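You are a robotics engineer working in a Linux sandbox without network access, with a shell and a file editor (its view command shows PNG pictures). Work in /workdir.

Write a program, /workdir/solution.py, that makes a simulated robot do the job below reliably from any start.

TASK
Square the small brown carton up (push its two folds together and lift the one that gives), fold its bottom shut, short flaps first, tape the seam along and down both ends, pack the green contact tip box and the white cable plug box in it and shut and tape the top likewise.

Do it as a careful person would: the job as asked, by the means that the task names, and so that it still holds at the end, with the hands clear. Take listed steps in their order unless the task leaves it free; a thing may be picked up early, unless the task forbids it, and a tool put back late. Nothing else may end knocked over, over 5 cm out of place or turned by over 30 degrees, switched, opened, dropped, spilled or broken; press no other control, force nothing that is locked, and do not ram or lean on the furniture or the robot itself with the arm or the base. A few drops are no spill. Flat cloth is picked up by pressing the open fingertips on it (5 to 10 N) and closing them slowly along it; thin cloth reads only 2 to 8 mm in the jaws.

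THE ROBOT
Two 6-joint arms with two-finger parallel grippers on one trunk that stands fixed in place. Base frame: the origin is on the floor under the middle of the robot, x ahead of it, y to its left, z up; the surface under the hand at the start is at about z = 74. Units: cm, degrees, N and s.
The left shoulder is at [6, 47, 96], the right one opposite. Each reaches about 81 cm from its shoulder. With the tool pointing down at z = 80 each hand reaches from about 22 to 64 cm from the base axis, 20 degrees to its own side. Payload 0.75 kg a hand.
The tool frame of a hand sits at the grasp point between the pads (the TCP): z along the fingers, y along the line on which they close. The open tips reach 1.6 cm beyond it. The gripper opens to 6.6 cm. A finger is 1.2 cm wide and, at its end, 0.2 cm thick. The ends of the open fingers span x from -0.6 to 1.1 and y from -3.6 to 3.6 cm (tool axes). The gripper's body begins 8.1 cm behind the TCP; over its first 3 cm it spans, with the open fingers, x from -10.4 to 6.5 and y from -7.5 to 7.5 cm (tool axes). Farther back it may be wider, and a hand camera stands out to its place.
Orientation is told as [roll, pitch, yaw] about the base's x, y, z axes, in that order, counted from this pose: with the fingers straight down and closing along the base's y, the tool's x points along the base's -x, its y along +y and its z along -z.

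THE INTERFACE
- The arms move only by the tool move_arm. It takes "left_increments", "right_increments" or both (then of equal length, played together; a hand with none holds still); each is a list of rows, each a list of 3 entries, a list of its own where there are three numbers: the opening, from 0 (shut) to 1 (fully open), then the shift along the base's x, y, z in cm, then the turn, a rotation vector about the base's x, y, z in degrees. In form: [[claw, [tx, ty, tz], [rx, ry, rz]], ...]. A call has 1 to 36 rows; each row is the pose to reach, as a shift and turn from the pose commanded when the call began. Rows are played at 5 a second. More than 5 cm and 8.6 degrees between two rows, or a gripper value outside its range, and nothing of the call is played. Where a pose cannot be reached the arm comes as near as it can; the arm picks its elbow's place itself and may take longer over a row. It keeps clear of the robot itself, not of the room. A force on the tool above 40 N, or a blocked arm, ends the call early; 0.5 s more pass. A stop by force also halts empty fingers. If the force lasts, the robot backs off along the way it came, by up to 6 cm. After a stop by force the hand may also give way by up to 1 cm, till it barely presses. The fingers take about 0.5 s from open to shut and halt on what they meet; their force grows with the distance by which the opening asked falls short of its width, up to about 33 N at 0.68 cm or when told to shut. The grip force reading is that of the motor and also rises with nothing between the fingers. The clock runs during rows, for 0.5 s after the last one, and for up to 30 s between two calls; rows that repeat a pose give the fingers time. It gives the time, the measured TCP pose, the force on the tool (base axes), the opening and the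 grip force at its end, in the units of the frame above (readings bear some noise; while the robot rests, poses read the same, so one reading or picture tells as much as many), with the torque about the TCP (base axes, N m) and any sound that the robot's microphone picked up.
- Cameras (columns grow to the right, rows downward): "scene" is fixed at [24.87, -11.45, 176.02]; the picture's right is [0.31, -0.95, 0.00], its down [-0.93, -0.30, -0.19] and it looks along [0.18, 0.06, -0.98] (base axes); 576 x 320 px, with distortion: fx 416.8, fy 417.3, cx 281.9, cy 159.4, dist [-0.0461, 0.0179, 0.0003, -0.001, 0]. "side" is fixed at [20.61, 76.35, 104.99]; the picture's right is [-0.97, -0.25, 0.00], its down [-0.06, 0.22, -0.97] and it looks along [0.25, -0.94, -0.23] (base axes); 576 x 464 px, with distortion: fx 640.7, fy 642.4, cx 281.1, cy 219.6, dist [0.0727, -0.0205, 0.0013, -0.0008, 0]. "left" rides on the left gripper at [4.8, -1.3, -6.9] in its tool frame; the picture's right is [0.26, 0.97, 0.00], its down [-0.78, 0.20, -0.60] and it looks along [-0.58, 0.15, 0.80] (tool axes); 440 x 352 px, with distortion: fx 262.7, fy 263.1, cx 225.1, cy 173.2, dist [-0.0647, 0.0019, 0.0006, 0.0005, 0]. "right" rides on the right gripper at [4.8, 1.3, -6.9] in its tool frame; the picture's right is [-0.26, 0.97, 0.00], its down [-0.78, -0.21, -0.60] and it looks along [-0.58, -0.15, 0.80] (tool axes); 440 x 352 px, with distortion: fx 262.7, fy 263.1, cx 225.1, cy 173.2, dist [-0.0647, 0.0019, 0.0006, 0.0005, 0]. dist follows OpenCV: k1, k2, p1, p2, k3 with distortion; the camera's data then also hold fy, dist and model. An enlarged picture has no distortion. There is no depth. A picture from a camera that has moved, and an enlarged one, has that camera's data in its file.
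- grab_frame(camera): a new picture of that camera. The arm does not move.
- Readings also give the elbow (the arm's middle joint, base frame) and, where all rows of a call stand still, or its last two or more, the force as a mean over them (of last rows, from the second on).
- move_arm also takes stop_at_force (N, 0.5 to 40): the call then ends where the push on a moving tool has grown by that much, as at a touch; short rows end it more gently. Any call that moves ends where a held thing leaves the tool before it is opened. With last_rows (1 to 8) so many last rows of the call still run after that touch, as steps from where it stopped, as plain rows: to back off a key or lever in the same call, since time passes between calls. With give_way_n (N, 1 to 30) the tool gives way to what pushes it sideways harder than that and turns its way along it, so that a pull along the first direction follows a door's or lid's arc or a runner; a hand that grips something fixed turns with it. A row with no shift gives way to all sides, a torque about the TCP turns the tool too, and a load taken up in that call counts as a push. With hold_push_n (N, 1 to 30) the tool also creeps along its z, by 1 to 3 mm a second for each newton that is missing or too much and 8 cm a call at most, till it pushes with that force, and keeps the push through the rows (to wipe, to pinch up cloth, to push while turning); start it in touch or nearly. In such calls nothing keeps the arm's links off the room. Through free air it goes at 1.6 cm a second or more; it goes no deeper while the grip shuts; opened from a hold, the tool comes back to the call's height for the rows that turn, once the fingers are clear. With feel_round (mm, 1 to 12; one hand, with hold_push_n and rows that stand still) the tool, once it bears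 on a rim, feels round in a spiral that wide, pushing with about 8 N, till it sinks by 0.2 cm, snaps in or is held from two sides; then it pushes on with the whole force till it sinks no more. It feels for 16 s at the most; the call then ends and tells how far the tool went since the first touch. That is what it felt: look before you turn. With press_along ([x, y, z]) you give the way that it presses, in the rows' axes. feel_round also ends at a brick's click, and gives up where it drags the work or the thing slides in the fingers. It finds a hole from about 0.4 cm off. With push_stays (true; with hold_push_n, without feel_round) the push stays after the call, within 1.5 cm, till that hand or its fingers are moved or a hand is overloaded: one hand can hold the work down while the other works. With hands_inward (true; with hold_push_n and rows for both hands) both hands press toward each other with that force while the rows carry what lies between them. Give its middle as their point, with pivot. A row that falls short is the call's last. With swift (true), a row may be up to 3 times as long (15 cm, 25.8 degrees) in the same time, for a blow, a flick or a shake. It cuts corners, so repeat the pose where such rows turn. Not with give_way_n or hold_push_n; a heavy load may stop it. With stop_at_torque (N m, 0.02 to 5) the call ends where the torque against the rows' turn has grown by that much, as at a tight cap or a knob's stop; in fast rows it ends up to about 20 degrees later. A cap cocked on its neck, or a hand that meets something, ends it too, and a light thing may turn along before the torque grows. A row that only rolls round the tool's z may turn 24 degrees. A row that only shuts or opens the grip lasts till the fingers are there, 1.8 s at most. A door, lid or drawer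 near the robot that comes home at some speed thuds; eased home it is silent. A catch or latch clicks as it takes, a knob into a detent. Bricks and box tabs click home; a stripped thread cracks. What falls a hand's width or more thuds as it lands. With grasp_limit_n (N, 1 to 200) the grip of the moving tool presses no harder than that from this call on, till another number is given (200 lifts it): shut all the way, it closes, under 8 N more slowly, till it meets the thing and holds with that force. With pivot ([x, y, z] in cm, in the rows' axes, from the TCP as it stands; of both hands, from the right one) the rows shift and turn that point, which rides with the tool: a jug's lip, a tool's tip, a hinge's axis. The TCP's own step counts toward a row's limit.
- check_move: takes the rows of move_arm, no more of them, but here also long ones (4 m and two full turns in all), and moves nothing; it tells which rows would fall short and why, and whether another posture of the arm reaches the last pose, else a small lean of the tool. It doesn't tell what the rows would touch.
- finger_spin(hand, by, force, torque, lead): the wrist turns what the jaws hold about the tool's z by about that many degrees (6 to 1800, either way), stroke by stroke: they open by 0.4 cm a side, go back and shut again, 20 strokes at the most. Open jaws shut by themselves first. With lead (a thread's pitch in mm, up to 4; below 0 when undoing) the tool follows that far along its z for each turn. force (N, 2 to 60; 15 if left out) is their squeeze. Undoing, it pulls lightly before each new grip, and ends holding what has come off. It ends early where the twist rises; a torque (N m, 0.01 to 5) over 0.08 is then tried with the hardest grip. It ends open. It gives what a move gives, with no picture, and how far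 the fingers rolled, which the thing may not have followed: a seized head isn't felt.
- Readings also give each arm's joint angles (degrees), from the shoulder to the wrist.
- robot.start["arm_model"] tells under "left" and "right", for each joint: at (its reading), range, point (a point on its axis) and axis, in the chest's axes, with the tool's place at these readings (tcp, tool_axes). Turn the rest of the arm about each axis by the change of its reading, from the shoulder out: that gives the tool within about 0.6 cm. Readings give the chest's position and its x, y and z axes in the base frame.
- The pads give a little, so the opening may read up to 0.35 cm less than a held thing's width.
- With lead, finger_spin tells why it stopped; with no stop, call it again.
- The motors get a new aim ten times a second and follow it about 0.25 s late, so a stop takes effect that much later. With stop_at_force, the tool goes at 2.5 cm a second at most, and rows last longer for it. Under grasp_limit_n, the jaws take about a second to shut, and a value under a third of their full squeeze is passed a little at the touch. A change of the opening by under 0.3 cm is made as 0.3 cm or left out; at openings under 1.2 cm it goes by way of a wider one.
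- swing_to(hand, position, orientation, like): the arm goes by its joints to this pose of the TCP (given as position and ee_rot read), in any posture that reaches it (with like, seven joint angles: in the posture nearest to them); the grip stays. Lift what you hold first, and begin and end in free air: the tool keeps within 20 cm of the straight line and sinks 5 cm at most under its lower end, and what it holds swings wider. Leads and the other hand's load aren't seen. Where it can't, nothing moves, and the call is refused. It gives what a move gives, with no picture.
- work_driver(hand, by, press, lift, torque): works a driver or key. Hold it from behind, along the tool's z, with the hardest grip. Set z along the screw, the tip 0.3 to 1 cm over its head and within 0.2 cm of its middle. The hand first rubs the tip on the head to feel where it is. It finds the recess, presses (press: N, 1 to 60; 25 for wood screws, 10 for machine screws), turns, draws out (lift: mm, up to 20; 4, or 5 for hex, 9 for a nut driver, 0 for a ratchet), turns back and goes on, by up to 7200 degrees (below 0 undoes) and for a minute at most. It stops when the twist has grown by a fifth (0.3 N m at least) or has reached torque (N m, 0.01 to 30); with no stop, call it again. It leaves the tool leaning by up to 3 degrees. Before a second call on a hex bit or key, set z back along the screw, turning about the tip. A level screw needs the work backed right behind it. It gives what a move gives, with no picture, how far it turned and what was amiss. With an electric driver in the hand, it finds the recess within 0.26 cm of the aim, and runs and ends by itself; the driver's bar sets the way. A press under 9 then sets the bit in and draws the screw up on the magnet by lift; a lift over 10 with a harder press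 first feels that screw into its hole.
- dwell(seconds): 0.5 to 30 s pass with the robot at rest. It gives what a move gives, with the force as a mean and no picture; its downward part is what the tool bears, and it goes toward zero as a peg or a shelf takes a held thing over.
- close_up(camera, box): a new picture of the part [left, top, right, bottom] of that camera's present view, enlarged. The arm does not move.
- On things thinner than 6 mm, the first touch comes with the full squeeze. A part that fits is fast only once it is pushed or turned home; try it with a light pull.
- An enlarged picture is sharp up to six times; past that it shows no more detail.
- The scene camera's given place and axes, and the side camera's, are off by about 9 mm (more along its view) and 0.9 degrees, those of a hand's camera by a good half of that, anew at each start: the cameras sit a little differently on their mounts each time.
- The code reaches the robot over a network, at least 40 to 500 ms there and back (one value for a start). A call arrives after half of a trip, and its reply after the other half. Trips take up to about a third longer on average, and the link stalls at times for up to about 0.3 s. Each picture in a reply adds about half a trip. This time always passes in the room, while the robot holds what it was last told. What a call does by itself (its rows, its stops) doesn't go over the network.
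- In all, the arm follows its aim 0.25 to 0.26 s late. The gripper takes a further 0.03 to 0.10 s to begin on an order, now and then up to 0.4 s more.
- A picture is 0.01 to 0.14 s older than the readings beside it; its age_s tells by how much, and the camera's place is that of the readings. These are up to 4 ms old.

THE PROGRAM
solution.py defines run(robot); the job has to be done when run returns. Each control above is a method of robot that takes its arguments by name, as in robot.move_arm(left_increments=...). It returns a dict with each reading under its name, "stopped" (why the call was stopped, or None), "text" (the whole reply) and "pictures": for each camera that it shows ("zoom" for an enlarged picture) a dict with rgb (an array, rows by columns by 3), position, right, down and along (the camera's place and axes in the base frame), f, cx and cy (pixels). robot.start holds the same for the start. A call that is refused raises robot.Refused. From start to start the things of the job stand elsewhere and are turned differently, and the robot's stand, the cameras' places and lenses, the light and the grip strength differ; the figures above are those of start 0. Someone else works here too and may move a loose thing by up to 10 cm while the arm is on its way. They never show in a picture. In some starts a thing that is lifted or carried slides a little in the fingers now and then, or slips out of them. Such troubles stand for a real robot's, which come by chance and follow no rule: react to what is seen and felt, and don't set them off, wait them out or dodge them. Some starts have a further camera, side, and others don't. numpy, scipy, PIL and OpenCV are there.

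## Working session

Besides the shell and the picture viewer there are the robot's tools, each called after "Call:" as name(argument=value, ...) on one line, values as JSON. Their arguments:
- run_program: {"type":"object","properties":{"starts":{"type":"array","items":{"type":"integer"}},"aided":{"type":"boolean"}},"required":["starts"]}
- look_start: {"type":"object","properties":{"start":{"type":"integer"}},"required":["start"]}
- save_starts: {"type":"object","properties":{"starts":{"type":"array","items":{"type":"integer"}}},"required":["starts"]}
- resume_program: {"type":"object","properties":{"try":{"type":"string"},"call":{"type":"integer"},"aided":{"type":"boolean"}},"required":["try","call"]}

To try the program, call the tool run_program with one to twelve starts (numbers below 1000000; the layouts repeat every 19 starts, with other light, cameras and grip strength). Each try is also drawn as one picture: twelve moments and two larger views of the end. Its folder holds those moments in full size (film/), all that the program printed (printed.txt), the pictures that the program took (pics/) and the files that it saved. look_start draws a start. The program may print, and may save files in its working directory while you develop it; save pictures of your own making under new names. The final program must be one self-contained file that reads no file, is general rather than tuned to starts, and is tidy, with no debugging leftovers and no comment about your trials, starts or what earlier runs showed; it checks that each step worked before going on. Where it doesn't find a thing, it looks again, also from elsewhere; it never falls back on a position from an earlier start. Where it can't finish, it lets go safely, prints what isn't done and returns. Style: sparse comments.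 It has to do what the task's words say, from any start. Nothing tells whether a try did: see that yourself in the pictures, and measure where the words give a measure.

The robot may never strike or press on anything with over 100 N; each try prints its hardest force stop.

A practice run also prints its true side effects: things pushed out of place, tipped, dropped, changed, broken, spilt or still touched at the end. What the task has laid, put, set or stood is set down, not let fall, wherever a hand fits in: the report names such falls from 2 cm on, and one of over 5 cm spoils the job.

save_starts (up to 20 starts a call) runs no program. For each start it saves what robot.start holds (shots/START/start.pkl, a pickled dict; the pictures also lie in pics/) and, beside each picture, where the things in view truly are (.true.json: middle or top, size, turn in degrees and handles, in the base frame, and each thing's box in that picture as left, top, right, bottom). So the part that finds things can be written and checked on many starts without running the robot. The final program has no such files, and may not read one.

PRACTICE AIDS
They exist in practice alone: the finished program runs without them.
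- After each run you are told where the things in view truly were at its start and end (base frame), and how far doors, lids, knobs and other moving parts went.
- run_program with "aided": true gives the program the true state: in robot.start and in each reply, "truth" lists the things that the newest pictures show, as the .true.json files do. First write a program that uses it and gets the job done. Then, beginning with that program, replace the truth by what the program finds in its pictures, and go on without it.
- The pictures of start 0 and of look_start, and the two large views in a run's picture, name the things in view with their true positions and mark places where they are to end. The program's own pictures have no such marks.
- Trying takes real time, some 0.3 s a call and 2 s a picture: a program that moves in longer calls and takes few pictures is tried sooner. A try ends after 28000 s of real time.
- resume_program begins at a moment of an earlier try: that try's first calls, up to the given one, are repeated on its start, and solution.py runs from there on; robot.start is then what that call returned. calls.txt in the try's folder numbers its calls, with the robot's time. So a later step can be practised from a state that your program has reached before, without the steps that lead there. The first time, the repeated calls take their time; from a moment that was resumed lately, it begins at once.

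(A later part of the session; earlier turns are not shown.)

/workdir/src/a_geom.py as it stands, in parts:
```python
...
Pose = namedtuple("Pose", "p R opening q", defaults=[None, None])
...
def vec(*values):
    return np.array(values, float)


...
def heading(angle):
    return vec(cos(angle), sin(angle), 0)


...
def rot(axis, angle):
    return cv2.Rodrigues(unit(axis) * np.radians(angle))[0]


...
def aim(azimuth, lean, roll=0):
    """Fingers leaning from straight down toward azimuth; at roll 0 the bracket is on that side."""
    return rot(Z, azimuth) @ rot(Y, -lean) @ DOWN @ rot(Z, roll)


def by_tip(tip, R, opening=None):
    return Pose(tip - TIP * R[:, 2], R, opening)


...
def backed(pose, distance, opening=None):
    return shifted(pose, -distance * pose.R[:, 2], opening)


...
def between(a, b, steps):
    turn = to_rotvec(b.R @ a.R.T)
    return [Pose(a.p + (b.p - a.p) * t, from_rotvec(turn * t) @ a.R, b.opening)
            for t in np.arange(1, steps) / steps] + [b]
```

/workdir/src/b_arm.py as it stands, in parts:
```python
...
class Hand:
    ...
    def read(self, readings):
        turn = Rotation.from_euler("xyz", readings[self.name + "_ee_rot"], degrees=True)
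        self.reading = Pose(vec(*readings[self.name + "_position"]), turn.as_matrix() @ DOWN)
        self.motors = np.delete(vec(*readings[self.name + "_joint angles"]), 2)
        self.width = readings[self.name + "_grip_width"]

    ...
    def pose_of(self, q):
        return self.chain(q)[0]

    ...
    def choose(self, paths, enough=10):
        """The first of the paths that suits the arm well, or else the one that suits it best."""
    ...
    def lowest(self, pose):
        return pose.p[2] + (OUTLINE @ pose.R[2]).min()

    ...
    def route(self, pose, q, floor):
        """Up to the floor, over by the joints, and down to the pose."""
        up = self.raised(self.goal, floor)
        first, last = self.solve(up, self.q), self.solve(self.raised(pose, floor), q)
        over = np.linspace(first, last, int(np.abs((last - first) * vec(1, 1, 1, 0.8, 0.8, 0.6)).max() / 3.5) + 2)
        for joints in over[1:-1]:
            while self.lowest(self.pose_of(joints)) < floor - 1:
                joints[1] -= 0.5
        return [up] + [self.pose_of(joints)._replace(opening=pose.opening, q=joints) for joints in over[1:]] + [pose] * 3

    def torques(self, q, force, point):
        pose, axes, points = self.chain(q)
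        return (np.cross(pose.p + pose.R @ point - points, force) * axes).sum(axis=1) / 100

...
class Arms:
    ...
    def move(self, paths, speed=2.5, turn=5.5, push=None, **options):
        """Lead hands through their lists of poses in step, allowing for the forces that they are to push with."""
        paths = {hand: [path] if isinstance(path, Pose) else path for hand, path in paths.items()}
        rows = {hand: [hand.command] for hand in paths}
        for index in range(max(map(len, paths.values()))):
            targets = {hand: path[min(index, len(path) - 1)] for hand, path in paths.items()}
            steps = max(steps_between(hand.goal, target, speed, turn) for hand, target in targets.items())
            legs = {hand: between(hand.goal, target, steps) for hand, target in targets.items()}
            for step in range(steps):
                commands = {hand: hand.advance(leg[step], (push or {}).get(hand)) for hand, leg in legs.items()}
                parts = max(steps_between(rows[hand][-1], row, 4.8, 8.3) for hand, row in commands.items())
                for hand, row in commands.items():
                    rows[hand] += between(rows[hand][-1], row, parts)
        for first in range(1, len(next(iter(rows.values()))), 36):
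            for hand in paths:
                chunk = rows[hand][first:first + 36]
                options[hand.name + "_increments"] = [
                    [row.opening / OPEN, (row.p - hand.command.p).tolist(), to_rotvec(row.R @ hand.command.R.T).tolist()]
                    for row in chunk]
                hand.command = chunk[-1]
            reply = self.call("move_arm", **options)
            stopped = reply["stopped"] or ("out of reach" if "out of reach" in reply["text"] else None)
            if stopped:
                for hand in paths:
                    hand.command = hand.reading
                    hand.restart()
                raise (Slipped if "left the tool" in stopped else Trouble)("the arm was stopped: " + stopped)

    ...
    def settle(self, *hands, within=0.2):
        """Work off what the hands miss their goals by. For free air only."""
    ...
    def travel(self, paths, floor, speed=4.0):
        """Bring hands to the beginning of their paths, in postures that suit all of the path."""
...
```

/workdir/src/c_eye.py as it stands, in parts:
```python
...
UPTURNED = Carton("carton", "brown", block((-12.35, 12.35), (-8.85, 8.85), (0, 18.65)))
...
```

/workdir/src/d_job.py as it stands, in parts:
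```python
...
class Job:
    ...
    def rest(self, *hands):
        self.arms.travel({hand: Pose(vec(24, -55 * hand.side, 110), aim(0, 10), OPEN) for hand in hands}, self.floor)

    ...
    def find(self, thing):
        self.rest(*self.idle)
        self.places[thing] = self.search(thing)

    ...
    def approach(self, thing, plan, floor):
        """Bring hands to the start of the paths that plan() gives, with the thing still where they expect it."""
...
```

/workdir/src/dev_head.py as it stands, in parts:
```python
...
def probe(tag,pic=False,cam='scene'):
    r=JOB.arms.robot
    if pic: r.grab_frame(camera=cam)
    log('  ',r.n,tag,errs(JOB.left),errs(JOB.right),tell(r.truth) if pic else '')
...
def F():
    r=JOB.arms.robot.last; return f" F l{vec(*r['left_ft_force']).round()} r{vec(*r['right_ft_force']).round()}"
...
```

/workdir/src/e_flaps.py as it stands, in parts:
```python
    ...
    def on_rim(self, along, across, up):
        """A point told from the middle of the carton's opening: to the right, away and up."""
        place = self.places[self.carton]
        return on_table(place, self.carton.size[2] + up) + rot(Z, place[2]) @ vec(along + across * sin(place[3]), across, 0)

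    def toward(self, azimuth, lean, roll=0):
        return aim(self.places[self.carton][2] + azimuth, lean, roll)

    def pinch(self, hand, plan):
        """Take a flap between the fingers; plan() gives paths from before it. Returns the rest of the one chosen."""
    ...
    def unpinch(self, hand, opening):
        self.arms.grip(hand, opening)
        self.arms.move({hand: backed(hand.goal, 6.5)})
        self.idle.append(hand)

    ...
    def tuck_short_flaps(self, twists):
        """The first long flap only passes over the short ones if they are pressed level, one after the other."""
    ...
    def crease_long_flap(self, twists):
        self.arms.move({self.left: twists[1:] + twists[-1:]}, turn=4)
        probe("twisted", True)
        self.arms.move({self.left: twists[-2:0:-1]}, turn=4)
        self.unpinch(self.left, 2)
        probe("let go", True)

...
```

```bash
cd /workdir && cat src/d_job.py
```

```text
# ---------------------------------------------------------------- the job

TRIES = 2
BOXES = (WHITE_BOX, GREEN_BOX)
YAWS = {FLAT: range(-130, -49, 4), GREEN_BOX: range(-90, 90, 9), WHITE_BOX: range(-90, 90, 9), GUN: range(-60, 61, 6),
        UPTURNED: range(-140, 40, 5), UPRIGHT: range(-140, 40, 5)}
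SHAPES = {FLAT: [(88,), (55,), (25,), (2,)]}
# Hand-camera views for calibration: azimuth from the arm's own, lean, roll, distance.
SURVEY = {"left": [(-60, 55, -120, 34), (-50, 45, 165, 34), (-20, 35, -75, 34), (0, 15, -60, 28), (50, 25, 0, 34), (20, 55, -135, 34)],
          "right": [(-90, 45, -135, 34), (-30, 50, -120, 34), (-60, 0, -150, 28), (90, 45, 120, 34), (30, 55, 165, 34), (10, 40, -150, 28)]}


def looking(point, R, distance):
    """Pose from which the hand's camera sees the point between the open fingers."""
    return Pose(point - R @ (distance * vec(-0.42, 0, 0.9) + vec(4.8, 0, -6.9)), R, OPEN)


class Job:
    def __init__(self, robot):
        self.arms = Arms(robot)
        self.eyes = Eyes(self.arms)
        self.left, self.right = self.arms.left, self.arms.right
        self.places = {}
        self.floor = 95
        self.idle = [self.left, self.right]
        self.carton = FLAT

    # ------------------------------------------------------------ looking about

    def rest(self, *hands):
        self.arms.travel({hand: Pose(vec(24, -55 * hand.side, 110), aim(0, 10), OPEN) for hand in hands}, self.floor)

    def search(self, thing):
        """Find a thing anywhere on the table: from overhead, then with the hands' cameras."""
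        last = self.places.get(thing)
        hints = [last] + [vec(*last[:3], *angles) for angles in (() if last is None else SHAPES.get(thing, ()))]
        hand, view = self.left if thing in BOXES else self.right, self.eyes.view("scene")
        for ahead, aside in ((42, 0), (45, 20), (42, -15), (45, 40), (None, None)):
            for hint in hints:
                guess = spot(view, thing, YAWS[thing], hint)
                if guess is not None:
                    place = self.eyes.locate(thing, guess, [view, self.eyes.place(self.eyes.shoot_round(thing.at(guess)))])
                    if place is not None:
                        return place
            if ahead is None:
                raise Trouble(f"cannot find the {thing.name}")
            point = vec(ahead, hand.shoulder[1] + aside * hand.side, TABLE)
            self.arms.travel({hand: looking(point, aim(bearing(point - hand.shoulder), 10), 46)}, self.floor)
            view = self.eyes.view(hand.name)

    def glance(self, thing, *hands):
        """Bring a thing's place up to date without moving. False if it is not seen near its last place."""
        views = [self.eyes.view(hand.name) for hand in hands]
        place = self.eyes.locate(thing, self.places[thing], views) if views else None
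        if place is None:
            views.append(self.eyes.place(self.eyes.shoot_round(thing.at(self.places[thing]))))
            place = self.eyes.locate(thing, self.places[thing], views)
        if place is not None:
            self.places[thing] = place
        return place is not None

    def find(self, thing):
        self.rest(*self.idle)
        self.places[thing] = self.search(thing)

    def look(self, thing, *hands):
        if not self.glance(thing, *hands):
            self.find(thing)

    def approach(self, thing, plan, floor):
        """Bring hands to the start of the paths that plan() gives, with the thing still where they expect it."""
        trusted, paths = False, plan()
        for _ in range(5):
            self.arms.travel(paths, floor)
            seen = self.glance(thing, *paths)
            if not seen and not trusted:
                self.find(thing)
            last, paths = paths, plan()
            stayed = all(steps_between(last[hand][0], paths[hand][0], 1.8, 6) == 1 for hand in paths)
            if stayed and (seen or trusted):
                return paths
            trusted = stayed
        raise Trouble(f"the {thing.name} does not stay in place")

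    def survey(self):
        for hand in (self.left, self.right):
            self.arms.swing(hand, hand.solve(shifted(hand.goal, 3 * Z), hand.q))
        self.rest(self.left, self.right)
        for _ in range(3):
            self.places = {thing: self.search(thing) for thing in (FLAT, *BOXES)}
            if self.calibrate():
                break
        else:
            raise Trouble("the hands' cameras do not agree with the overhead one")
        self.places[FLAT] = vec(*self.places[FLAT], 2)
        self.places[GUN] = self.search(GUN)
        self.rest(self.left, self.right)
        self.lay_out()

    def calibrate(self):
        shots = [self.eyes.shoot_round(thing.at(place)) for thing, place in self.places.items()]
        flat, along = on_table(self.places[FLAT]), heading(self.places[FLAT][2])
        middles = {self.left: (flat - 12 * along + sum(on_table(self.places[box]) for box in BOXES)) / 3,
                   self.right: flat + 8.5 * along}
        for hand, middle in middles.items():
            for azimuth, lean, roll, distance in SURVEY[hand.name]:
                R = aim(bearing(middle - hand.shoulder) + hand.side * azimuth, lean, hand.side * roll)
                pose = hand.raised(looking(middle, R, distance), 88)
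                if hand.plan([pose])[0] > 3:
                    self.arms.travel({hand: pose}, 88)
                    shots.append(self.eyes.shoot(hand.name))
            self.rest(hand)
        agreed = self.eyes.calibrate(shots, self.places)
        self.left.restart()
        self.right.restart()
        return agreed

    def lay_out(self):
        """Choose where on the table each stage of the work is done."""
        view = self.eyes.view("scene")
        colours = view.from_above(TABLE)
        taken = view.fill([solid for thing in (FLAT, *BOXES) for solid in thing.at(self.places[thing])])
        covered = cv2.dilate(sample(taken.astype(np.uint8), view.project(MAP + TABLE * Z)), np.ones((7, 7), np.uint8)) > 0
        top = blobs(closed(colours.blue | covered, 7), 7)[0]
        middle = top[:, (MAP[0, :, 1] > -45) & (MAP[0, :, 1] < 25)]
        self.edge = np.percentile(MAP[middle.argmax(axis=0), 0, 0][middle.any(axis=0)], 30)
        self.free = (top | colours.white) & (MAP[..., 0] > self.edge + 1) & (MAP[..., 0] < self.edge + 34)

        x = max(42, self.edge + 12)
        gun_side = np.vstack(GUN.at(self.places[GUN]))[:, 1].max()
        in_reach = self.left.shoulder[1] - 5.6 - np.sqrt(57 ** 2 - (x - self.left.shoulder[0]) ** 2)
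        self.flat_place = vec(x, max(gun_side + 54, in_reach) - 12, -90)
        x = max(39, self.edge + 11)
        self.work_place = vec(x, -15, -66)
        self.pack_place = vec(x, max(-10, self.left.shoulder[1] - np.sqrt(61 ** 2 - (x - self.left.shoulder[0]) ** 2)), -58)

    # ------------------------------------------------------------ moving things about

    def drag(self, hand, thing, plan):
        """Press a fingertip on a thing and slide it; plan() gives the point, its shift and the thing's new place."""
        def paths():
            point, shift, _ = plan()
            away = bearing(point - hand.shoulder)
            return {hand: hand.choose([by_tip(point + offset, aim(away, lean), 0) for offset in (5 * Z, 0, shift)]
                                      for lean in (0, 15, 30, 45, 55))}

        self.approach(thing, paths, 82)
        (point, shift, end), R = plan(), hand.goal.R
        self.arms.move({hand: by_tip(point + Z, R)})
        self.arms.move({hand: by_tip(point, R)}, 0.5, push={hand: (-6 * Z, TIP * Z)})
        self.arms.move({hand: by_tip(point + shift, R)}, 1.5, push={hand: (3 * unit(shift) - 6 * Z, TIP * Z)})
        probe("drag")
        self.arms.move({hand: [by_tip(point + shift + up * Z, R) for up in (0, 6)]})
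        self.places[thing][:3] = end
        self.look(thing, hand)

    def box_grips(self, box, place, leans):
        return [Pose(on_table(place, box.size[2] - 0.9), aim(yaw, lean), OPEN) for lean in leans
                for yaw in sorted((place[2], place[2] + 180), key=lambda yaw: abs(wrap(yaw + 35)))]

    def pick_box(self, box, leans):
        """Take a box by its long sides; returns the grip."""
        hand = self.left
        for _ in range(6):
            def paths():
                return [[shifted(grip, 8 * Z), grip] for grip in self.box_grips(box, self.places[box], leans)]

            def nearer():
                top = on_table(self.places[box], box.size[2])
                shift = 6 * heading(bearing(hand.shoulder - top))
                return top, shift, self.places[box] + shift

            if max(hand.plan(path)[0] for path in paths()) < 4:
                self.drag(hand, box, nearer)
                continue
            self.approach(box, lambda: {hand: hand.choose(paths())}, 82)
            grip = min(self.box_grips(box, self.places[box], leans), key=lambda grip: np.abs(grip.R - hand.goal.R).sum())
            self.arms.move({hand: shifted(grip, 3 * Z)})
            self.arms.settle(hand)
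            self.arms.move({hand: grip}, 1.0)
            if hand.at.p[2] - grip.p[2] < 0.8 and abs(self.arms.grip(hand, 0) - box.size[1]) < 0.5:
                hand.load = (2 * Z, np.zeros(3))
                return grip
            self.arms.grip(hand, OPEN)
            self.arms.move({hand: shifted(grip, 8 * Z)})
        raise Trouble(f"cannot take hold of the {box.name}")

    def room_for(self, box):
        """The nearest place where a box is out of the way and easy to pack from."""
        flat = np.vstack(FLAT.at(self.places[FLAT]) + FLAT.at(self.flat_place))
        squaring = Thing("", "", block((-18, 30), (-14, 14), (0,)), block((-25, 0), (-3.5, 3.5), (0,))).at(self.flat_place)
        working = [drum(17, (0,)) + on_table(self.work_place)] + UPRIGHT.at((*self.pack_place, 0, 0, 0, 0))
        others = [other.at(self.places[other])[0] for other in BOXES if other is not box]
        blocked = ~self.free | footprint([flat] + squaring + working + others, 1.0)
        x, y, yaw = self.places[box]
        moves = np.hypot(MAP[..., 0] - x, MAP[..., 1] - y)
        length, width = box.size[:2] / 2
        options = []
        for turned in (yaw, *range(-90, 90, 15)):
            grip = self.box_grips(box, (0, 0, turned), [20])[0]
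            reach = np.linalg.norm(MAP + grip.p - WRIST * grip.R[:, 2] - self.left.shoulder, axis=2)
            needs = Thing("", "", box.solids[0], block((-2, 2), (-width - 1.7, width + 1.7), (0,))).at((0, 0, turned))
            cost = moves + abs(wrap(turned - yaw, 180)) / 20 + 400 * share(blocked, stencil(needs, 0.4)) + 100 * (reach > 58)
            options.append((cost.min(), vec(*MAP.reshape(-1, 3)[cost.argmin()][:2], turned)))
        return min(options, key=lambda option: option[0])[1]

    def clear_boxes(self):
        hand = self.left
        for _ in range(3):
            for box in sorted(BOXES, key=lambda box: -self.places[box][1]):
                room = self.room_for(box)
                if np.linalg.norm(room[:2] - self.places[box][:2]) < 1.5 and abs(wrap(room[2] - self.places[box][2], 180)) < 20:
                    continue
                grip = self.pick_box(box, (0, 15, 25, 35))
                lean = np.degrees(np.arccos(min(-grip.R[2, 2], 1)))
                path = hand.choose([shifted(grip, 6 * Z), shifted(down, 6 * Z), shifted(down, -0.2 * Z)]
                                   for down in self.box_grips(box, self.room_for(box), [lean]))
                self.arms.move({hand: path[:2]})
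                self.arms.move({hand: path[2]}, 1.0)
                hand.load = None
                self.arms.grip(hand, OPEN)
                self.arms.move({hand: path[1]})
                self.places[box] = vec(*path[2].p[:2], bearing(path[2].R[:, 1]) - 90)
                self.look(box, hand)
        self.rest(hand)

    # ------------------------------------------------------------ squaring up

    def slide_flat(self):
        def plan():
            """A flat that is dragged by a point off its middle turns as well."""
            start, end = self.places[FLAT], self.flat_place
            first, last = (on_table(place, 1.1) + 8.6 * heading(place[2]) for place in (start, end))
            shift, turn = last - first, end[2] - start[2]
            lever = 170 * np.radians(turn) * np.cross(shift, Z) / (shift @ shift + 1)
            if abs(turn) > 3 * np.linalg.norm(shift):
                lever = 15 * heading(start[2])
            lever = rot(Z, start[2]) @ np.clip(lever @ rot(Z, start[2]), vec(-15, -6, 0), vec(15, 6, 0))
            return first + lever, shift + rot(Z, turn) @ lever - lever, end

        for _ in range(6):
            if (np.abs(self.places[FLAT][:3] - self.flat_place) < vec(2, 1.5, 5)).all():
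                return
            self.drag(self.right, FLAT, plan)
        raise Trouble("cannot slide the flat carton into place")

    def at_near_fold(self, angle, back=0.0, up=0.0):
        """The left fingertips stand on the table against the lower layer, and lean away as the wall rises."""
        x, y, yaw = self.places[FLAT][:3]
        lean = np.interp(angle, (35, 80), (13, 50))
        corner = on_table((x, y), up + 1.2 * sin(lean)) - (12.07 + back) * heading(yaw)
        return Pose(corner - aim(yaw, lean) @ vec(-0.6, 0, TIP), aim(yaw, lean), 4.0)

    def far_fold(self, angle):
        x, y, yaw = self.places[FLAT][:3]
        return on_table((x, y), 0.7 + 17 * sin(angle)) + (12.4 + 17 * cos(angle)) * heading(yaw)

    def over_far_fold(self, angle, back=0.0, up=0.0):
        """The right fingers overhang the fold, so that they push its upper layer."""
        yaw = self.places[FLAT][2]
        R = aim(yaw + 180, np.interp(angle, (10, 60), (-14, -22)))
        return Pose(self.far_fold(angle) + back * heading(yaw) + (up + 0.3 - angle / 150) * Z - R @ vec(-0.6, 0, 0.8), R, 5.0)

    def round_far_fold(self, angle, back=0.0, up=0.0):
        """One right finger lies behind the fold; the other comes to bear on the top wall."""
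        yaw = self.places[FLAT][2]
        R = aim(yaw + 180, 38, 90)
        depth, opening = (np.interp(angle, (35, 80), ends) for ends in ((1.3, 2.2), (6, 3.6)))
        tip = self.far_fold(angle) - depth * (Z + heading(yaw) / np.tan(np.radians(max(angle, 52))))
        return Pose(tip + back * heading(yaw) + up * Z + R @ vec(0, opening / 2 * np.sign(R[2, 1]), -TIP), R, opening)

    def squeeze(self, angle, far_pose):
        """Push the two folds together. Returns how far the right hand got beyond its goal."""
        along = heading(self.places[FLAT][2])
        force = np.interp(angle, (30, 50, 90), (12, 9, 5))
        down = np.interp(angle, (0, 75, 92), (0, 4, 11))
        push = {self.left: (0.7 * force * along - 4 * Z, TIP * Z), self.right: (-force * along - down * Z, TIP * Z)}
        self.arms.press({self.left: self.at_near_fold(angle), self.right: far_pose}, push)
        probe(f"{angle:.0f} {F()}", True, 'side')
        return (far_pose.p - self.right.at.p) @ along

    def raise_walls(self, far_hand, angles):
        """Lift the far fold while squeezing. Returns the angle reached."""
        reached = self.places[FLAT][3]
        for angle in angles:
            if not -1.7 < self.squeeze(angle, far_hand(angle)) < 1.3:
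                break
            reached = angle
        return reached

    def set_stop(self, angle):
        """Stand the left fingertips just short of the near fold; the carton will slide up to them."""
        self.arms.move({self.left: self.at_near_fold(angle, 0.8, 1)})
        self.arms.settle(self.left)
        self.places[FLAT][:2] -= 0.8 * heading(self.places[FLAT][2])[:2]
        self.arms.move({self.left: [self.at_near_fold(angle)] * 2}, 0.5, push={self.left: (-4 * Z, TIP * Z)})

    def break_open(self):
        left, right, near, far = self.left, self.right, self.at_near_fold, self.over_far_fold
        self.slide_flat()
        self.approach(FLAT, lambda: {left: [near(0, 2, 5), near(0), near(80)], right: [far(0, 3, 5), far(0), far(80)]}, 82)
        self.arms.move({right: far(0, 1.2, 1)})
        self.arms.settle(right)
        self.arms.move({right: far(0, 1.2)}, 0.6)
        self.set_stop(0)
        slack = 0
        for _ in range(3):
            beyond = self.squeeze(2, far(2, -slack))
            if beyond < 0.3:
                break
            slack += beyond
        reached = self.raise_walls(lambda angle: far(angle, -slack), (8, 18, 32, 55, 74))
        rest = max(2, reached - 55)
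        self.arms.move({right: [far(angle, 0.3 - slack) for angle in np.linspace(reached, rest, 4)] + [far(rest, 4, 1), far(rest, 6, 6)]}, 1.2)
        self.arms.move({left: [near(reached, 1, 0.5), near(reached, 4, 6)]})
        self.places[FLAT] = vec(*self.places[FLAT][:3], rest)

    def bend_over(self):
        """Take the walls well past square, as far as they go; the creases spring back to square."""
        left, right, near, far = self.left, self.right, self.at_near_fold, self.round_far_fold

        def paths():
            angle = self.places[FLAT][3]
            return {left: [near(angle, 4, 5), near(angle), near(90)], right: [far(angle, 4, 5), far(angle), far(90), far(138)]}

        self.approach(FLAT, paths, 82)
        angle = self.places[FLAT][3]
        self.set_stop(angle)
        self.arms.move({right: [far(angle, 3), far(angle)]}, 1.2)
        if self.raise_walls(far, np.linspace(angle + 5, 97, 5)) > 90:
            self.arms.move({left: [near(90, 4, 2), near(90, 17, 5)]})
            for angle, force in ((107, 10), (120, 7), (130, 6), (138, 8)):
                self.arms.press({right: far(angle)}, {right: (-force * Z, TIP * Z)})
                probe("over" + F(), True, 'side')
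            for angle in (120, 100, 90):
                self.arms.press({right: far(angle, 0.5, 0.6)})
            self.places[FLAT][3] = 88
        self.arms.press({left: backed(left.goal, 3), right: backed(right.goal, 8, OPEN)})

    def square_up(self):
        for _ in range(TRIES):
            if self.places[FLAT][3] < 10:
                self.break_open()
            else:
                self.bend_over()
            probe("free", True, 'side')
            self.look(FLAT, self.right)
            if self.places[FLAT][3] > 84:
                return
        raise Trouble("cannot square the carton up")
```

```bash
cd /workdir && cat src/e_flaps.py src/dev_head.py dev/build.sh dev/l.sh dev/mock.py dev/env.py
```

```text
    def stand_up(self):
        """Pinch the upper bottom flap and with it turn the carton bottom up, onto the work place."""
        hand = self.right

        def path(turn, slant):
            yaw, poses = self.places[FLAT][2], []
            start, end = on_table(self.places[FLAT], 8.85), on_table(self.work_place, 18)
            for done in np.linspace(0, 1, 13):
                tilt, over = min(135 * done, 90), max(done - 0.25, 0) / 0.75
                M = rot(Z, yaw + 90 + (self.work_place[2] - yaw + turn) * over) @ rot(Y, tilt)
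                middle = start + (end - start) * vec(over, over, min(tilt / 30, 1))
                poses.append(Pose(middle + M @ vec(-12.2, 0, 8.7), M @ aim(slant, 90, -90)))
            return [shifted(backed(poses[0], 5), 1.5 * Z, OPEN), *poses, shifted(poses[-1], -4.6 * Z)]

        self.rest(self.left)
        _, grip, *carry, down = self.approach(FLAT, lambda: {hand: hand.choose(
            path(turn, slant) for turn in (-180, 0) for slant in (25, 15, 35, 45))}, self.floor)[hand]
        self.arms.move({hand: grip}, 1.5)
        self.arms.settle(hand)
        self.arms.grip(hand, 0)
        probe(f"pinched {hand.width}", True, 'side')
        hand.load = (1.1 * Z, 10 * Z)
        self.arms.move({hand: carry})
        probe(f"carried {hand.width}", True, 'side')
        self.arms.move({hand: [down] * 2}, 0.8)
        hand.load = None
        self.arms.grip(hand, 4)
        self.arms.move({hand: backed(down, 6)})
        self.carton, self.floor = UPTURNED, 104
        self.places[UPTURNED] = vec(*self.work_place, 5, 0, 0, 0)
        self.rest(hand)
        self.look(UPTURNED)

    # ------------------------------------------------------------ folding the flaps

    def on_rim(self, along, across, up):
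        """A point told from the middle of the carton's opening: to the right, away and up."""
        place = self.places[self.carton]
        return on_table(place, self.carton.size[2] + up) + rot(Z, place[2]) @ vec(along + across * sin(place[3]), across, 0)

    def toward(self, azimuth, lean, roll=0):
        return aim(self.places[self.carton][2] + azimuth, lean, roll)

    def pinch(self, hand, plan):
        """Take a flap between the fingers; plan() gives paths from before it. Returns the rest of the one chosen."""
        _, grip, *rest = self.approach(self.carton, lambda: {hand: hand.choose(plan())}, self.floor)[hand]
        self.arms.move({hand: grip}, 1.5)
        self.arms.settle(hand)
        if not 0.1 < self.arms.grip(hand, 0) < 0.6:
            raise Trouble("missed the flap")
        probe(f"pinched {hand.width}", True)
        self.idle.remove(hand)
        return rest

    def unpinch(self, hand, opening):
        self.arms.grip(hand, opening)
        self.arms.move({hand: backed(hand.goal, 6.5)})
        self.idle.append(hand)

    def steady_near_flap(self):
        grips = (Pose(self.on_rim(2, -8.65, 6.8), self.toward(azimuth, lean)) for lean in (15, 30) for azimuth in (180, 0))
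        return [[backed(grip, 6.5, 4.6), grip] for grip in grips]

    def twist_long_flap(self, side):
        """Paths that grip the left end of the far (1) or near (-1) long flap and twist it inward."""
        for lean in (75, 65, 85, 55):
            turns = [rot(heading(self.places[self.carton][2]), side * angle) for angle in (0, 25, 40, 60, 80)]
            poses = [Pose(self.on_rim(-9.5, 8.65 * side, 0) + turn @ (6 * Z), turn @ self.toward(0, lean)) for turn in turns]
            yield [backed(poses[0], 6.5, 4.6)] + poses

    def crease_short_flap(self, hand):
        """Bend it far in; it springs back to a little above level. Pushed close to the wall that is held, the carton hardly shears."""
        stroke = ((17, 6, 11, 40), (15, 6, 6, 40), (8.2, 6, 4.4, 40), (6.8, 4.5, 0.8, 40), (7.3, 3, -2.6, 35), (8.6, 3, -4.6, 33),
                  (8.6, 3, -4.6, 33), (9, 3, 5, 38), (17, 3, 11, 40))
        path = hand.choose([by_tip(self.on_rim(*(hand.side * vec(along, across)), up), self.toward(90 + 90 * hand.side - swing, lean), 0)
                            for along, across, up, lean in stroke] for swing in (12, 20, 5))
        self.arms.travel({hand: path}, self.floor)
        for pose in path[1:]:
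            self.arms.move({hand: pose}, 1.3)
            probe(F(), True)

    def tuck_short_flaps(self, twists):
        """The first long flap only passes over the short ones if they are pressed level, one after the other."""
        left, right = self.left, self.right

        def presses(tilt):
            R = rot(heading(self.places[self.carton][2] + 90), tilt) @ self.toward(-90, 0)
            return [by_tip(self.on_rim(5.5 * end, -3.5, up), R, 0)
                    for end, up in ((0, 12), (-1, 5), (-1, -1.7), (-1, 5), (1, 5), (1, -1.7), (1, 12))]

        path = right.choose(map(presses, (10, 20, 0, 30)))
        self.arms.travel({right: path}, self.floor)
        self.arms.move({left: shifted(twists[0], -Z)}, turn=4)
        probe("25", True)
        self.arms.move({right: path[1:6]}, 1.5)
        probe("pressed", True)
        self.arms.move({left: shifted(twists[1], -Z)}, turn=4)
        probe("twisted", True)
        self.arms.move({right: path[6]})

    def crease_long_flap(self, twists):
        self.arms.move({self.left: twists[1:] + twists[-1:]}, turn=4)
        probe("twisted", True)
        self.arms.move({self.left: twists[-2:0:-1]}, turn=4)
        self.unpinch(self.left, 2)
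        probe("let go", True)

    def crease_flaps(self):
        left, right = self.left, self.right
        self.pinch(right, self.steady_near_flap)
        self.crease_short_flap(left)
        self.unpinch(right, 4)
        place = self.places[self.carton]
        place[:4] = *(on_table(place) - 8.6 * sin(place[3]) * heading(place[2]))[:2], place[2], 0
        self.rest(right)
        twists = self.pinch(left, lambda: self.twist_long_flap(1))
        self.crease_short_flap(right)
        self.tuck_short_flaps(twists)
        self.crease_long_flap(twists)
        self.places[self.carton][4:] = 35, 0, 86
        self.rest(right)
        self.crease_long_flap(self.pinch(left, lambda: self.twist_long_flap(-1)))
        self.places[self.carton][5] = 35

    def fold_long_flaps(self):
        """The right hand leads with the near flap; the left follows with the far one and ends up holding both."""
        left, right = self.left, self.right

        def near(angle, up, swing):
            return by_tip(self.on_rim(5, 6.5 * sin(angle) - 8.5, 6.5 * cos(angle) + 0.3 + up), self.toward(90 + swing, 45), 0)

        def far(angle, up, lean):
            radius = np.interp(angle, (55, 90), (6.2, 5.1))
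            return by_tip(self.on_rim(-3, 5.05 - radius * sin(angle), radius * cos(angle) + 0.3 + up), self.toward(0, lean), OPEN)

        leads = ((0, 6), (0, 0), (30, 0), (50, 0), (70, 0), (85, 0), (90, -0.7), (90, -0.7), (90, -0.7))
        follows = ((10, 8), (10, 2), (25, 0), (30, 0), (40, 0), (55, 0), (70, 0), (85, 0), (90, 0))
        paths = self.approach(self.carton, lambda: {
            left: left.choose([far(*step, lean) for step in follows] for lean in (45, 35, 52)),
            right: right.choose([near(*step, swing) for step in leads] for swing in (0, 15, -15, 30))}, self.floor)
        self.arms.move({hand: path[1:] for hand, path in paths.items()}, 1.0)
        self.arms.press({left: left.goal}, {left: (-15 * Z, TIP * Z)})
        self.arms.move({right: [shifted(right.goal, 4 * Z), paths[right][0]]})
        probe("shut" + F(), True)
        self.places[self.carton][4:] = 90
        self.idle = [right]
# ---- dev
import json, pickle, base64, time, traceback, zlib
np.set_printoptions(precision=2, suppress=True, linewidth=200)
MOCK=globals().get('MOCK',False)
def log(*a):
    open('log.txt','a').write(' '.join(f'{x:.2f}' if isinstance(x,(float,np.floating)) else str(x) for x in a)+'\n')
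class Spy:
    "counts calls, logs odd replies"
    def __init__(s,robot,n=0): s.r=robot; s.n=n; s.start=robot.start; s.Refused=robot.Refused; s.truth=robot.start.get('truth'); s.last={}
    def __getattr__(s,name):
        if name.startswith('__'): raise AttributeError(name)
        def f(**kw):
            try: r=getattr(s.r,name)(**kw)
            except s.r.Refused as e:
                log('  refused',name,str(e)[:200]); s.n+=1; raise
            s.n+=1
            if r.get('truth'): s.truth=r['truth']
            if name in('move_arm','swing_to','dwell'):
                s.last=r
                extra=[l for l in r['text'].split('\n') if l and not l.startswith(('clock','left_','right_','chest','left joints','right joints','stops so far'))]
                if extra: log('  >>',s.n,' | '.join(extra)[:200])
            return r
        return f
def things(t):
    if isinstance(t,dict): t=t.get('things',t)
    return {x['name'].replace('small brown carton','c').replace(' bottom flap','B').replace(' top flap','T').replace(' wall','W').replace('c ','').strip():x for x in t or []}
def tell(t,skip=('shirt','cloth','leaflet','box','gun','rag','towel','inside')):
    T=things(t); W=[T[n]['now'] if n!='backW' else 180-T[n]['now'] for n in ('leftW','rightW','backW') if n in T]
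    return (f'W{W[0]:.1f} ' if W else '')+' '.join(f"{n}:{x['now']:.0f}" if 'now' in x else f"{n}:{x.get('centre',x.get('top'))} y{x.get('yaw')} t{x.get('tilt')}" for n,x in sorted(T.items()) if not any(k in n for k in skip) and abs(x.get('now',2))>1.5 and n[-1]!='W')
JOB=None
def errs(h): return f"{h.name[0]}{h.at.p-h.goal.p}"
def probe(tag,pic=False,cam='scene'):
    r=JOB.arms.robot
    if pic: r.grab_frame(camera=cam)
    log('  ',r.n,tag,errs(JOB.left),errs(JOB.right),tell(r.truth) if pic else '')
_travel=Arms.travel
def _travel2(self,paths,*a,**k):
    _travel(self,paths,*a,**k)
    for h in paths:
        d=np.abs(h.q-h.motors-h.offsets).max()
        if d>4: log('  !! posture',self.robot.n,h.name,h.q,h.motors)
Arms.travel=_travel2
_cal=Eyes.calibrate
def _cal2(self,shots,places):
    pickle.dump({'shots':[(s[0],{k:v for k,v in s[1].__dict__.items() if k!='colours'},s[2]) for s in shots],'places':list(places.values())},open('cal.pkl','wb'))
    ok=_cal(self,shots,places); log('  cal',ok,len(shots),self.arms.left.offsets,self.arms.right.offsets); return ok
Eyes.calibrate=_cal2
TN={'flat carton':'c','carton':'c','tape gun':'red tape gun'}
_loc=Eyes.locate
def true_place(thing,truth):
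    T=things(truth); t=T.get(TN.get(thing.name,thing.name))
    if not t or 'centre' not in t: return None
    c=vec(*t['centre'])
    if thing is GUN: c=c+rot(Z,t['yaw'])@vec(3.45,1.07,0)
    if isinstance(thing,Carton):
        W=[T[n]['now'] if n!='backW' else 180-T[n]['now'] for n in ('leftW','rightW','backW') if n in T] or [90]
        c=c+8.68*heading(t['yaw']+(W[0] if thing is UPTURNED else 90))
    return vec(c[0],c[1],t['yaw'])
def _loc2(self,thing,guess,views,*a,**k):
    p=_loc(self,thing,guess,views,*a,**k); t=true_place(thing,self.arms.robot.truth); e=''
    if t is not None and p is not None: e=np.r_[p[:2]-t[:2],wrap(p[2]-t[2],180)].round(1)
    if not MOCK and (isinstance(thing,Carton) or thing is GUN or p is None):
        pickle.dump((thing.name,thing.size[2],guess,[{k:v for k,v in w.__dict__.items() if k!='colours'} for w in views],self.arms.robot.truth),open(f'loc_{self.arms.robot.n}.pkl','wb'))
    log('  see',self.arms.robot.n,thing.name[:5],len(views),p.round(1) if p is not None else f'None near {guess.round()}',e); return p
Eyes.locate=_loc2
NAMED={n:v for n,v in globals().items() if isinstance(v,Thing)}
def dump(job):
    hs=[{k:(tuple(v) if isinstance(v,Pose) else v) for k,v in h.__dict__.items()} for h in (job.left,job.right)]
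    o=job.eyes.overhead[1]; o={k:(v[:1,:1] if k=='rgb' else v) for k,v in o.__dict__.items() if k!='colours'}
    inv={v:n for n,v in NAMED.items()}
    d={k:v for k,v in job.__dict__.items() if k not in('arms','eyes','left','right','places')}; d['idle']=[h.name for h in job.idle]; d['carton']=inv[job.carton]
    return zlib.compress(pickle.dumps((hs,job.eyes.corrections,o,{inv[t]:p for t,p in job.places.items()},d,job.arms.robot.n)))
def restore(robot,b):
    hs,cor,o,pl,d,n=pickle.loads(zlib.decompress(b)); job=Job.__new__(Job); job.floor=95; job.__dict__.update(d); job.places={NAMED[k]:v for k,v in pl.items()}
    if FLAT in job.places and len(job.places[FLAT])==3: job.places[FLAT]=vec(*job.places[FLAT],2)
    A=job.arms=Arms.__new__(Arms); A.robot=Spy(robot,n); A.heard=''
    for x in hs:
        h=Hand.__new__(Hand); h.__dict__.update({k:(Pose(*v) if k in('reading','command','goal') else v) for k,v in x.items()}); setattr(A,h.name,h); setattr(job,h.name,h)
    job.idle=[getattr(job,n) for n in d.get('idle',('left','right'))]; job.carton=NAMED[d.get('carton','FLAT')]
    if 'idle' not in d: job.work_place=vec(job.work_place[0],-15,-66)
    E=job.eyes=Eyes.__new__(Eyes); E.arms=A; E.corrections=cor; v=View.__new__(View); v.__dict__.update(o); E.overhead=('scene',v,None); return job
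def mark(name):
    open(f'state_{name}.bin','wb').write(dump(JOB)); log('MARK',name,JOB.arms.robot.n)
def run(robot):
    global JOB
    JOB=restore(robot,base64.b64decode(STATE)) if STATE else Job(Spy(robot))
    try:
        for i,s in enumerate(STEPS):
            t0=time.process_time(); eval(s if "(" in s else s+"()",globals(),{n:getattr(JOB,n) for n in dir(JOB)})
            mark(''.join(c for c in s if c.isalnum() or c=='_'))
            if s=='survey': log('  lay',JOB.edge,JOB.flat_place,JOB.work_place,JOB.pack_place)
    except Exception as e: log('FAILED',traceback.format_exc()[-500:] if not isinstance(e,Trouble) else str(e))
if MOCK:
    _gl=Job.glance
    Job.glance=lambda self,thing,*h: _gl(self,thing,*h) if thing in BOXES and not STATE else True
def F():
    r=JOB.arms.robot.last; return f" F l{vec(*r['left_ft_force']).round()} r{vec(*r['right_ft_force']).round()}"
def rec(tag=''):
    r=JOB.arms.robot.last
    for h in (JOB.left,JOB.right):
        q=h.solve(h.command,h.motors)
        if q is not None: open('dq.txt','a').write(json.dumps([h.name,str(tag),(q-h.motors).tolist(),h.motors.tolist(),list(r[h.name+'_ft_force']),list(r[h.name+'_moment']),h.lag.tolist()])+'\n')
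#!/bin/bash
# build.sh "step step ..." [rundir mark] ; extra dev code in /tmp/extra.py
cd /workdir
{ cat src/[a-z]_*.py src/dev_head.py; [ -f /tmp/extra.py ] && cat /tmp/extra.py
python3 - "$@" <<'P'
import sys,base64,glob
print('STEPS =',sys.argv[1].split())
if len(sys.argv)>2:
    d=glob.glob('runs/'+sys.argv[2])[0]; print('STATE =',base64.b64encode(open(f'{d}/state_{sys.argv[3]}.bin','rb').read()))
    sys.stderr.write(f"resume {d} call {[l for l in open(d+'/log.txt') if l.startswith('MARK '+sys.argv[3]+' ')][-1].split()[2]}\n")
else: print('STATE = None')
P
} > solution.py; python3 -m py_compile solution.py
if [ -z "$NOMOCK" ]; then st=${ST:-$(echo "${2:-start0}" | sed 's/.*start//')}; python3 dev/mock.py $((st%19)) 2>&1 | grep -v "^  \|^MARK\|^$" | cut -c1-200 | awk '!/^MOCK/ || n++<3' | tail -15; fi
#!/bin/bash
# l.sh [n lines] [run]
cd /workdir; d=$(ls -d runs/${2}*/ | sort -V | tail -1); echo $d; cut -c1-${W:-190} $d/log.txt | tail -${1:-40}; tail -5 $d/printed.txt
"""mock.py start : dry run of solution.py on ideal arms with a flat-shaded static world"""
import sys,os,pickle,json,glob
os.makedirs('/tmp/mock',exist_ok=True); os.chdir('/tmp/mock'); open('log.txt','w')
exec(open('/workdir/dev/env.py').read())
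class Mock:
    class Refused(Exception): pass
    def __init__(s,st):
        s.start=pickle.load(open(f'/workdir/shots/{st}/start.pkl','rb')); s.T=tr(st); s.n=0
        s.h={n:Hand(n,s.start) for n in('left','right')}; s.p={n:h.reading for n,h in s.h.items()}; s.w={n:6.6 for n in s.h}; s.q={n:h.motors for n,h in s.h.items()}
        s.start['truth']=list(s.T.values()); s.rows=0; s.held={}; s.gun=0; s.trace=[]
        s.mount={n:(s.p[n].R.T@View(s.start['pictures'][n]).axes,(View(s.start['pictures'][n]).position-s.p[n].p)@s.p[n].R) for n in s.h}
        s.world=[(c,(205,170,125)) for c in FLAT.at(flat(s.T))]+[(t.at([*s.T[t.name]['centre'][:2],s.T[t.name]['yaw']])[0],c) for t,c in((GREEN_BOX,(60,160,90)),(WHITE_BOX,(235,235,235)))]
        g=s.T.get('red tape gun') or {'centre':[46,-55,77],'yaw':5}; c=vec(*g['centre'])+rot(Z,g['yaw'])@vec(3.45,1.07,0)
        s.world+=[(k,(200,50,50)) for k in GUN.at([c[0],c[1],g['yaw']])]
    def reply(s):
        r={'stopped':None,'text':'','pictures':{}}
        for n,h in s.h.items():
            r[n+'_position']=s.p[n].p; r[n+'_ee_rot']=Rotation.from_matrix(s.p[n].R@DOWN.T).as_euler('xyz',degrees=True)
            r[n+'_joint angles']=np.insert(s.q[n],2,0); r[n+'_grip_width']=s.w[n]; r[n+'_ft_force']=np.zeros(3); r[n+'_moment']=np.zeros(3); r[n+'_finger_force']=0
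        return r
    def move_arm(s,**k):
        for n,h in s.h.items():
            rows=k.get(n+'_increments')
            if not rows: continue
            assert 1<=len(rows)<=36; last=p0=s.p[n]; s.rows+=len(rows)
            for c,t,r in rows:
                P=Pose(p0.p+t,from_rotvec(r)@p0.R); assert steps_between(last,P,5,8.6)==1 and 0<=c<=1.0001; q=h.solve(P,s.q[n]); s.q[n]=s.q[n] if q is None else q
                if q is None or (q<LIMITS[:,0]).any() or (q>LIMITS[:,1]).any(): open('log.txt','a').write(f'MOCK {n} bad pose {P.p} q {q}\n')
                last=P
            s.p[n]=last; s.w[n]=c*6.6
            for i,t in((6,GREEN_BOX),(7,WHITE_BOX)):
                sol,col=s.world[i]
                if s.held.get(i,(None,))[0]==n:
                    s.world[i]=(s.held[i][1]@last.R.T+last.p,col)
                    if c*6.6>t.size[1]: del s.held[i]
                    else: s.w[n]=t.size[1]-.2
                elif c==0 and np.linalg.norm(sol.mean(0)-last.p)<3: s.held[i]=(n,(sol-last.p)@last.R); s.w[n]=t.size[1]-.2
            if s.w[n]==0 and n=='right' and np.linalg.norm(s.world[-1][0].mean(0)-last.p)<6: s.gun=1
            if c>.5 and n=='right': s.gun=0
            if s.gun and n=='right': s.w[n]=2.17
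            if s.w[n]==0: s.w[n]=0.26
        return s.reply()
    def swing_to(s,hand,position,orientation,like):
        s.p[hand]=Pose(vec(*position),Rotation.from_euler('xyz',orientation,degrees=True).as_matrix()@DOWN); s.q[hand]=s.h[hand].solve(s.p[hand],np.delete(like,2)); return s.reply()
    def dwell(s,**k): return s.reply()
    def pic(s,cam,box=None):
        p=dict(s.start['pictures'][cam])
        if cam in s.h:
            A=s.p[cam].R@s.mount[cam][0]; p.update(right=A[:,0],down=A[:,1],along=A[:,2],position=s.p[cam].p+s.p[cam].R@s.mount[cam][1])
        if box is not None:
            k=min(576/(box[2]-box[0]),320/(box[3]-box[1])); p.update(f=p['f']*k,fy=None,dist=None,cx=288+(p['cx']-(box[0]+box[2])/2)*k,cy=160+(p['cy']-(box[1]+box[3])/2)*k)
        v=View(p); im=np.zeros_like(p['rgb']); im[:]=(85,120,165)
        im=cv2.resize(im,None,fx=4,fy=4)
        for sol,c in s.world: cv2.fillConvexPoly(im,cv2.convexHull((((v.project(sol)+.5)*4-.5)*16).astype(np.int32)),c,cv2.LINE_8,4)
        p['rgb']=cv2.resize(im,v.size,interpolation=cv2.INTER_AREA); return p
    def grab_frame(s,camera): return {'pictures':{camera:s.pic(camera)},'text':'','truth':list(s.T.values())}
    def close_up(s,camera,box): return {'pictures':{'zoom':s.pic(camera,box)},'text':'','truth':list(s.T.values())}
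if __name__=='__main__':
    for st in sys.argv[1:]:
        G={'MOCK':True,'__name__':'solution'}; exec(open('/workdir/solution.py').read(),G); m=Mock(int(st))
        if G.get('STATE'):
            j=G['restore'](m,G['base64'].b64decode(G['STATE']))
            for h in (j.left,j.right): m.p[h.name]=h.command; m.q[h.name]=h.motors
        G['run'](m); open('log.txt','a').write(f'== {st} rows {m.rows}\n')
    print(open('log.txt').read())
import glob,json,pickle,re,sys
exec(''.join(open(_f).read() for _f in sorted(glob.glob('/workdir/src/[a-z]_*.py'))))
from PIL import Image
np.set_printoptions(precision=2, suppress=True, linewidth=200)
def load(f):
    p=json.load(open(f.replace('.png','.json')))
    p={k:(np.array(v) if isinstance(v,list) else v) for k,v in p.items()}
    p['rgb']=np.array(Image.open(f).convert('RGB')); return p
def tr(i):
    T={}
    for f in glob.glob(f'/workdir/shots/{i%19}/pics/000_*.true.json'):
        t=json.load(open(f)); t=t if isinstance(t,list) else t['things']
        for x in t: T[x['name']]=x
    return T
def draw(view,solids,col=(255,255,0),im=None):
    im=view.rgb.copy() if im is None else im
    for c in solids: cv2.polylines(im,[cv2.convexHull((view.project(c)*16).astype(np.int32))],True,col,1,cv2.LINE_AA,4)
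    return im
def sheet(ims,cols,f='/workdir/m1.png',s=1):
    ims=[cv2.resize(i,None,fx=s,fy=s,interpolation=cv2.INTER_AREA) for i in ims]
    h=max(i.shape[0] for i in ims); w=max(i.shape[1] for i in ims); W=np.zeros((h*((len(ims)+cols-1)//cols),w*cols,3),np.uint8)
    for k,i in enumerate(ims): W[k//cols*h:k//cols*h+i.shape[0],k%cols*w:k%cols*w+i.shape[1]]=i
    cv2.imwrite(f,W[...,::-1])
S0=pickle.load(open('/workdir/shots/0/start.pkl','rb')); HL,HR=Hand('left',S0),Hand('right',S0)
def flat(T):
    "front wall centre and yaw of the flat carton from truth"
    n='small brown carton'
    if n in T: return vec(*T[n]['centre'][:2],T[n]['yaw'])
    ax=[T[k]['axis'] for k in (n+' back bottom flap',) if k in T]+[[-T[k]['axis'][1],T[k]['axis'][0]] for k in (n+' back wall',) if k in T]
    yaw=bearing(np.mean([a[:2] for a in ax],0)); return vec(*(vec(*T[n+' back wall']['centre'])-17*heading(yaw))[:2],yaw)
```

```bash
cd /workdir && python3 - <<'P'
import re
p='src/b_arm.py'; s=open(p).read()
old=s[s.index("        over = np.linspace(first, last"):s.index("    def torques(")]
new='''        stops = [first, last]
        if first[4] * last[4] < 0:  # the wrist only passes the straight posture with its other joints at rest
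            straight = first + (last - first) * first[4] / (first[4] - last[4])
            stops[1:1] = [straight + np.sign(first[4]) * bend * np.eye(6)[4] for bend in (14, -14)]
        over = np.vstack([np.linspace(a, b, int(np.abs((b - a) * vec(1, 1, 1, 0.8, 0.65, 0.6)).max() / 3.8) + 2)[1:]
                          for a, b in zip(stops, stops[1:])])
        for joints in over[:-1]:
            while self.lowest(self.pose_of(joints)) < floor - 1:
                joints[1] -= 0.5
        return [up] + [self.pose_of(joints)._replace(opening=pose.opening, q=joints) for joints in over] + [pose] * 3

    def leg(self, target, steps):
        if target.q is None:
            return between(self.goal, target, steps)
        return [self.pose_of(q)._replace(opening=target.opening, q=q) for q in np.linspace(self.q, target.q, steps + 1)[1:]]

'''
s=s.replace(old,new)
s=s.replace("legs = {hand: between(hand.goal, target, steps) for hand, target in targets.items()}","legs = {hand: hand.leg(target, steps) for hand, target in targets.items()}")
open(p,'w').write(s)

p='src/e_flaps.py'; s=open(p).read()
old=s[s.index("    def steady_near_flap"):s.index("    def tuck_short_flaps")]
new='''    def twist_short_flap(self):
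        """Paths that grip the left short flap from above and twist it inward."""
        yaw, skew = self.places[self.carton][2:4]
        for lean in (25, 35, 15):
            turns = [rot(Z, yaw - skew * (1 - angle / 60)) @ rot(Y, angle) for angle in (0, 25, 40, 55)]
            poses = [Pose(self.on_rim(-12.15, 0, 0) + turn @ vec(0, 1.5, 6.8), turn @ aim(90, lean)) for turn in turns]
            yield [backed(poses[0], 6.5, 4.6)] + poses

    def twist_long_flap(self, side):
        """Paths that grip the left end of the far (1) or near (-1) long flap and twist it inward."""
        for lean in (75, 85):
            turns = [rot(heading(self.places[self.carton][2]), side * angle) for angle in (0, 25, 40, 60, 80)]
            poses = [Pose(self.on_rim(-9.5, 8.65 * side, 0) + turn @ (6 * Z), turn @ self.toward(0, lean)) for turn in turns]
            yield [backed(poses[0], 6.5, 4.6)] + poses

    def brace(self):
        """An open sleeve shears at any push, unless a short flap leans in between the long ones."""
        twists = self.pinch(self.right, self.twist_short_flap)
        self.arms.move({self.right: twists + twists[-1:]}, turn=4)
        probe("twisted", True)
        self.arms.move({self.right: twists[::-1]}, turn=4)
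        self.unpinch(self.right, 3)
        self.places[self.carton][3] /= 2
        probe("braced", True)

    def from_end(self, hand, points):
        """A path for the shut fingertips, led in from the hand's own end of the carton."""
        return hand.choose([by_tip(self.on_rim(hand.side * along, across, up), self.toward(90 + 90 * hand.side - swing, lean), 0)
                            for along, across, up, lean in points] for swing in (12, 20, 5))

    def short_stroke(self, hand, across):
        """Bends a short flap far in; it springs back to a little above level."""
        deep = -4.6 if self.carton is UPTURNED else -4.1
        return self.from_end(hand, ((17, across, 11, 40), (15, across, 5.8, 40), (8.2, across, 4.4, 40), (6.8, 0.75 * across, 0.8, 40),
                                    (7.3, across / 2, -2.6, 35), (8.6, across / 2, deep, 33), (8.6, across / 2, deep, 33),
                                    (9, across / 2, 5, 38), (17, across / 2, 11, 40)))

    def crease_short_flap(self, hand, path):
        self.arms.move({hand: path[1]})
        self.arms.settle(hand, within=0.4)
        for pose in path[2:]:
            self.arms.move({hand: pose}, 1.3)
            probe(F(), True)

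'''
s=s.replace(old,new)
old=s[s.index("    def crease_flaps"):s.index("    def fold_long_flaps")]
new='''    def crease_left_flap(self):
        left, right = self.left, self.right
        paths = self.approach(self.carton, lambda: {
            left: self.short_stroke(left, 0),
            right: self.from_end(right, ((17, 0, 11, 40), (14.5, 0, 1.2, 40), (12.3, 0, 1.2, 40)))}, self.floor)
        self.arms.move({right: paths[right][1:]}, 1.5)
        self.crease_short_flap(left, paths[left])
        self.arms.move({right: paths[right][1::-1]})
        self.places[self.carton][3] = 0

    def crease_flaps(self):
        left, right = self.left, self.right
        self.find(self.carton)
        twists = self.pinch(left, lambda: self.twist_long_flap(1))
        path = self.short_stroke(right, 6)
        self.arms.travel({right: path}, self.floor)
        self.crease_short_flap(right, path)
        self.tuck_short_flaps(twists)
        self.crease_long_flap(twists)
        self.places[self.carton][4:] = 35, 0, 86
        self.rest(right)
        self.crease_long_flap(self.pinch(left, lambda: self.twist_long_flap(-1)))
        self.places[self.carton][5] = 35

'''
s=s.replace(old,new)
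open(p,'w').write(s)
P
dev/build.sh "brace crease_left_flap" 057_start0 stand_up
```

```text
== 0 rows 177resume runs/057_start0 call 153
```

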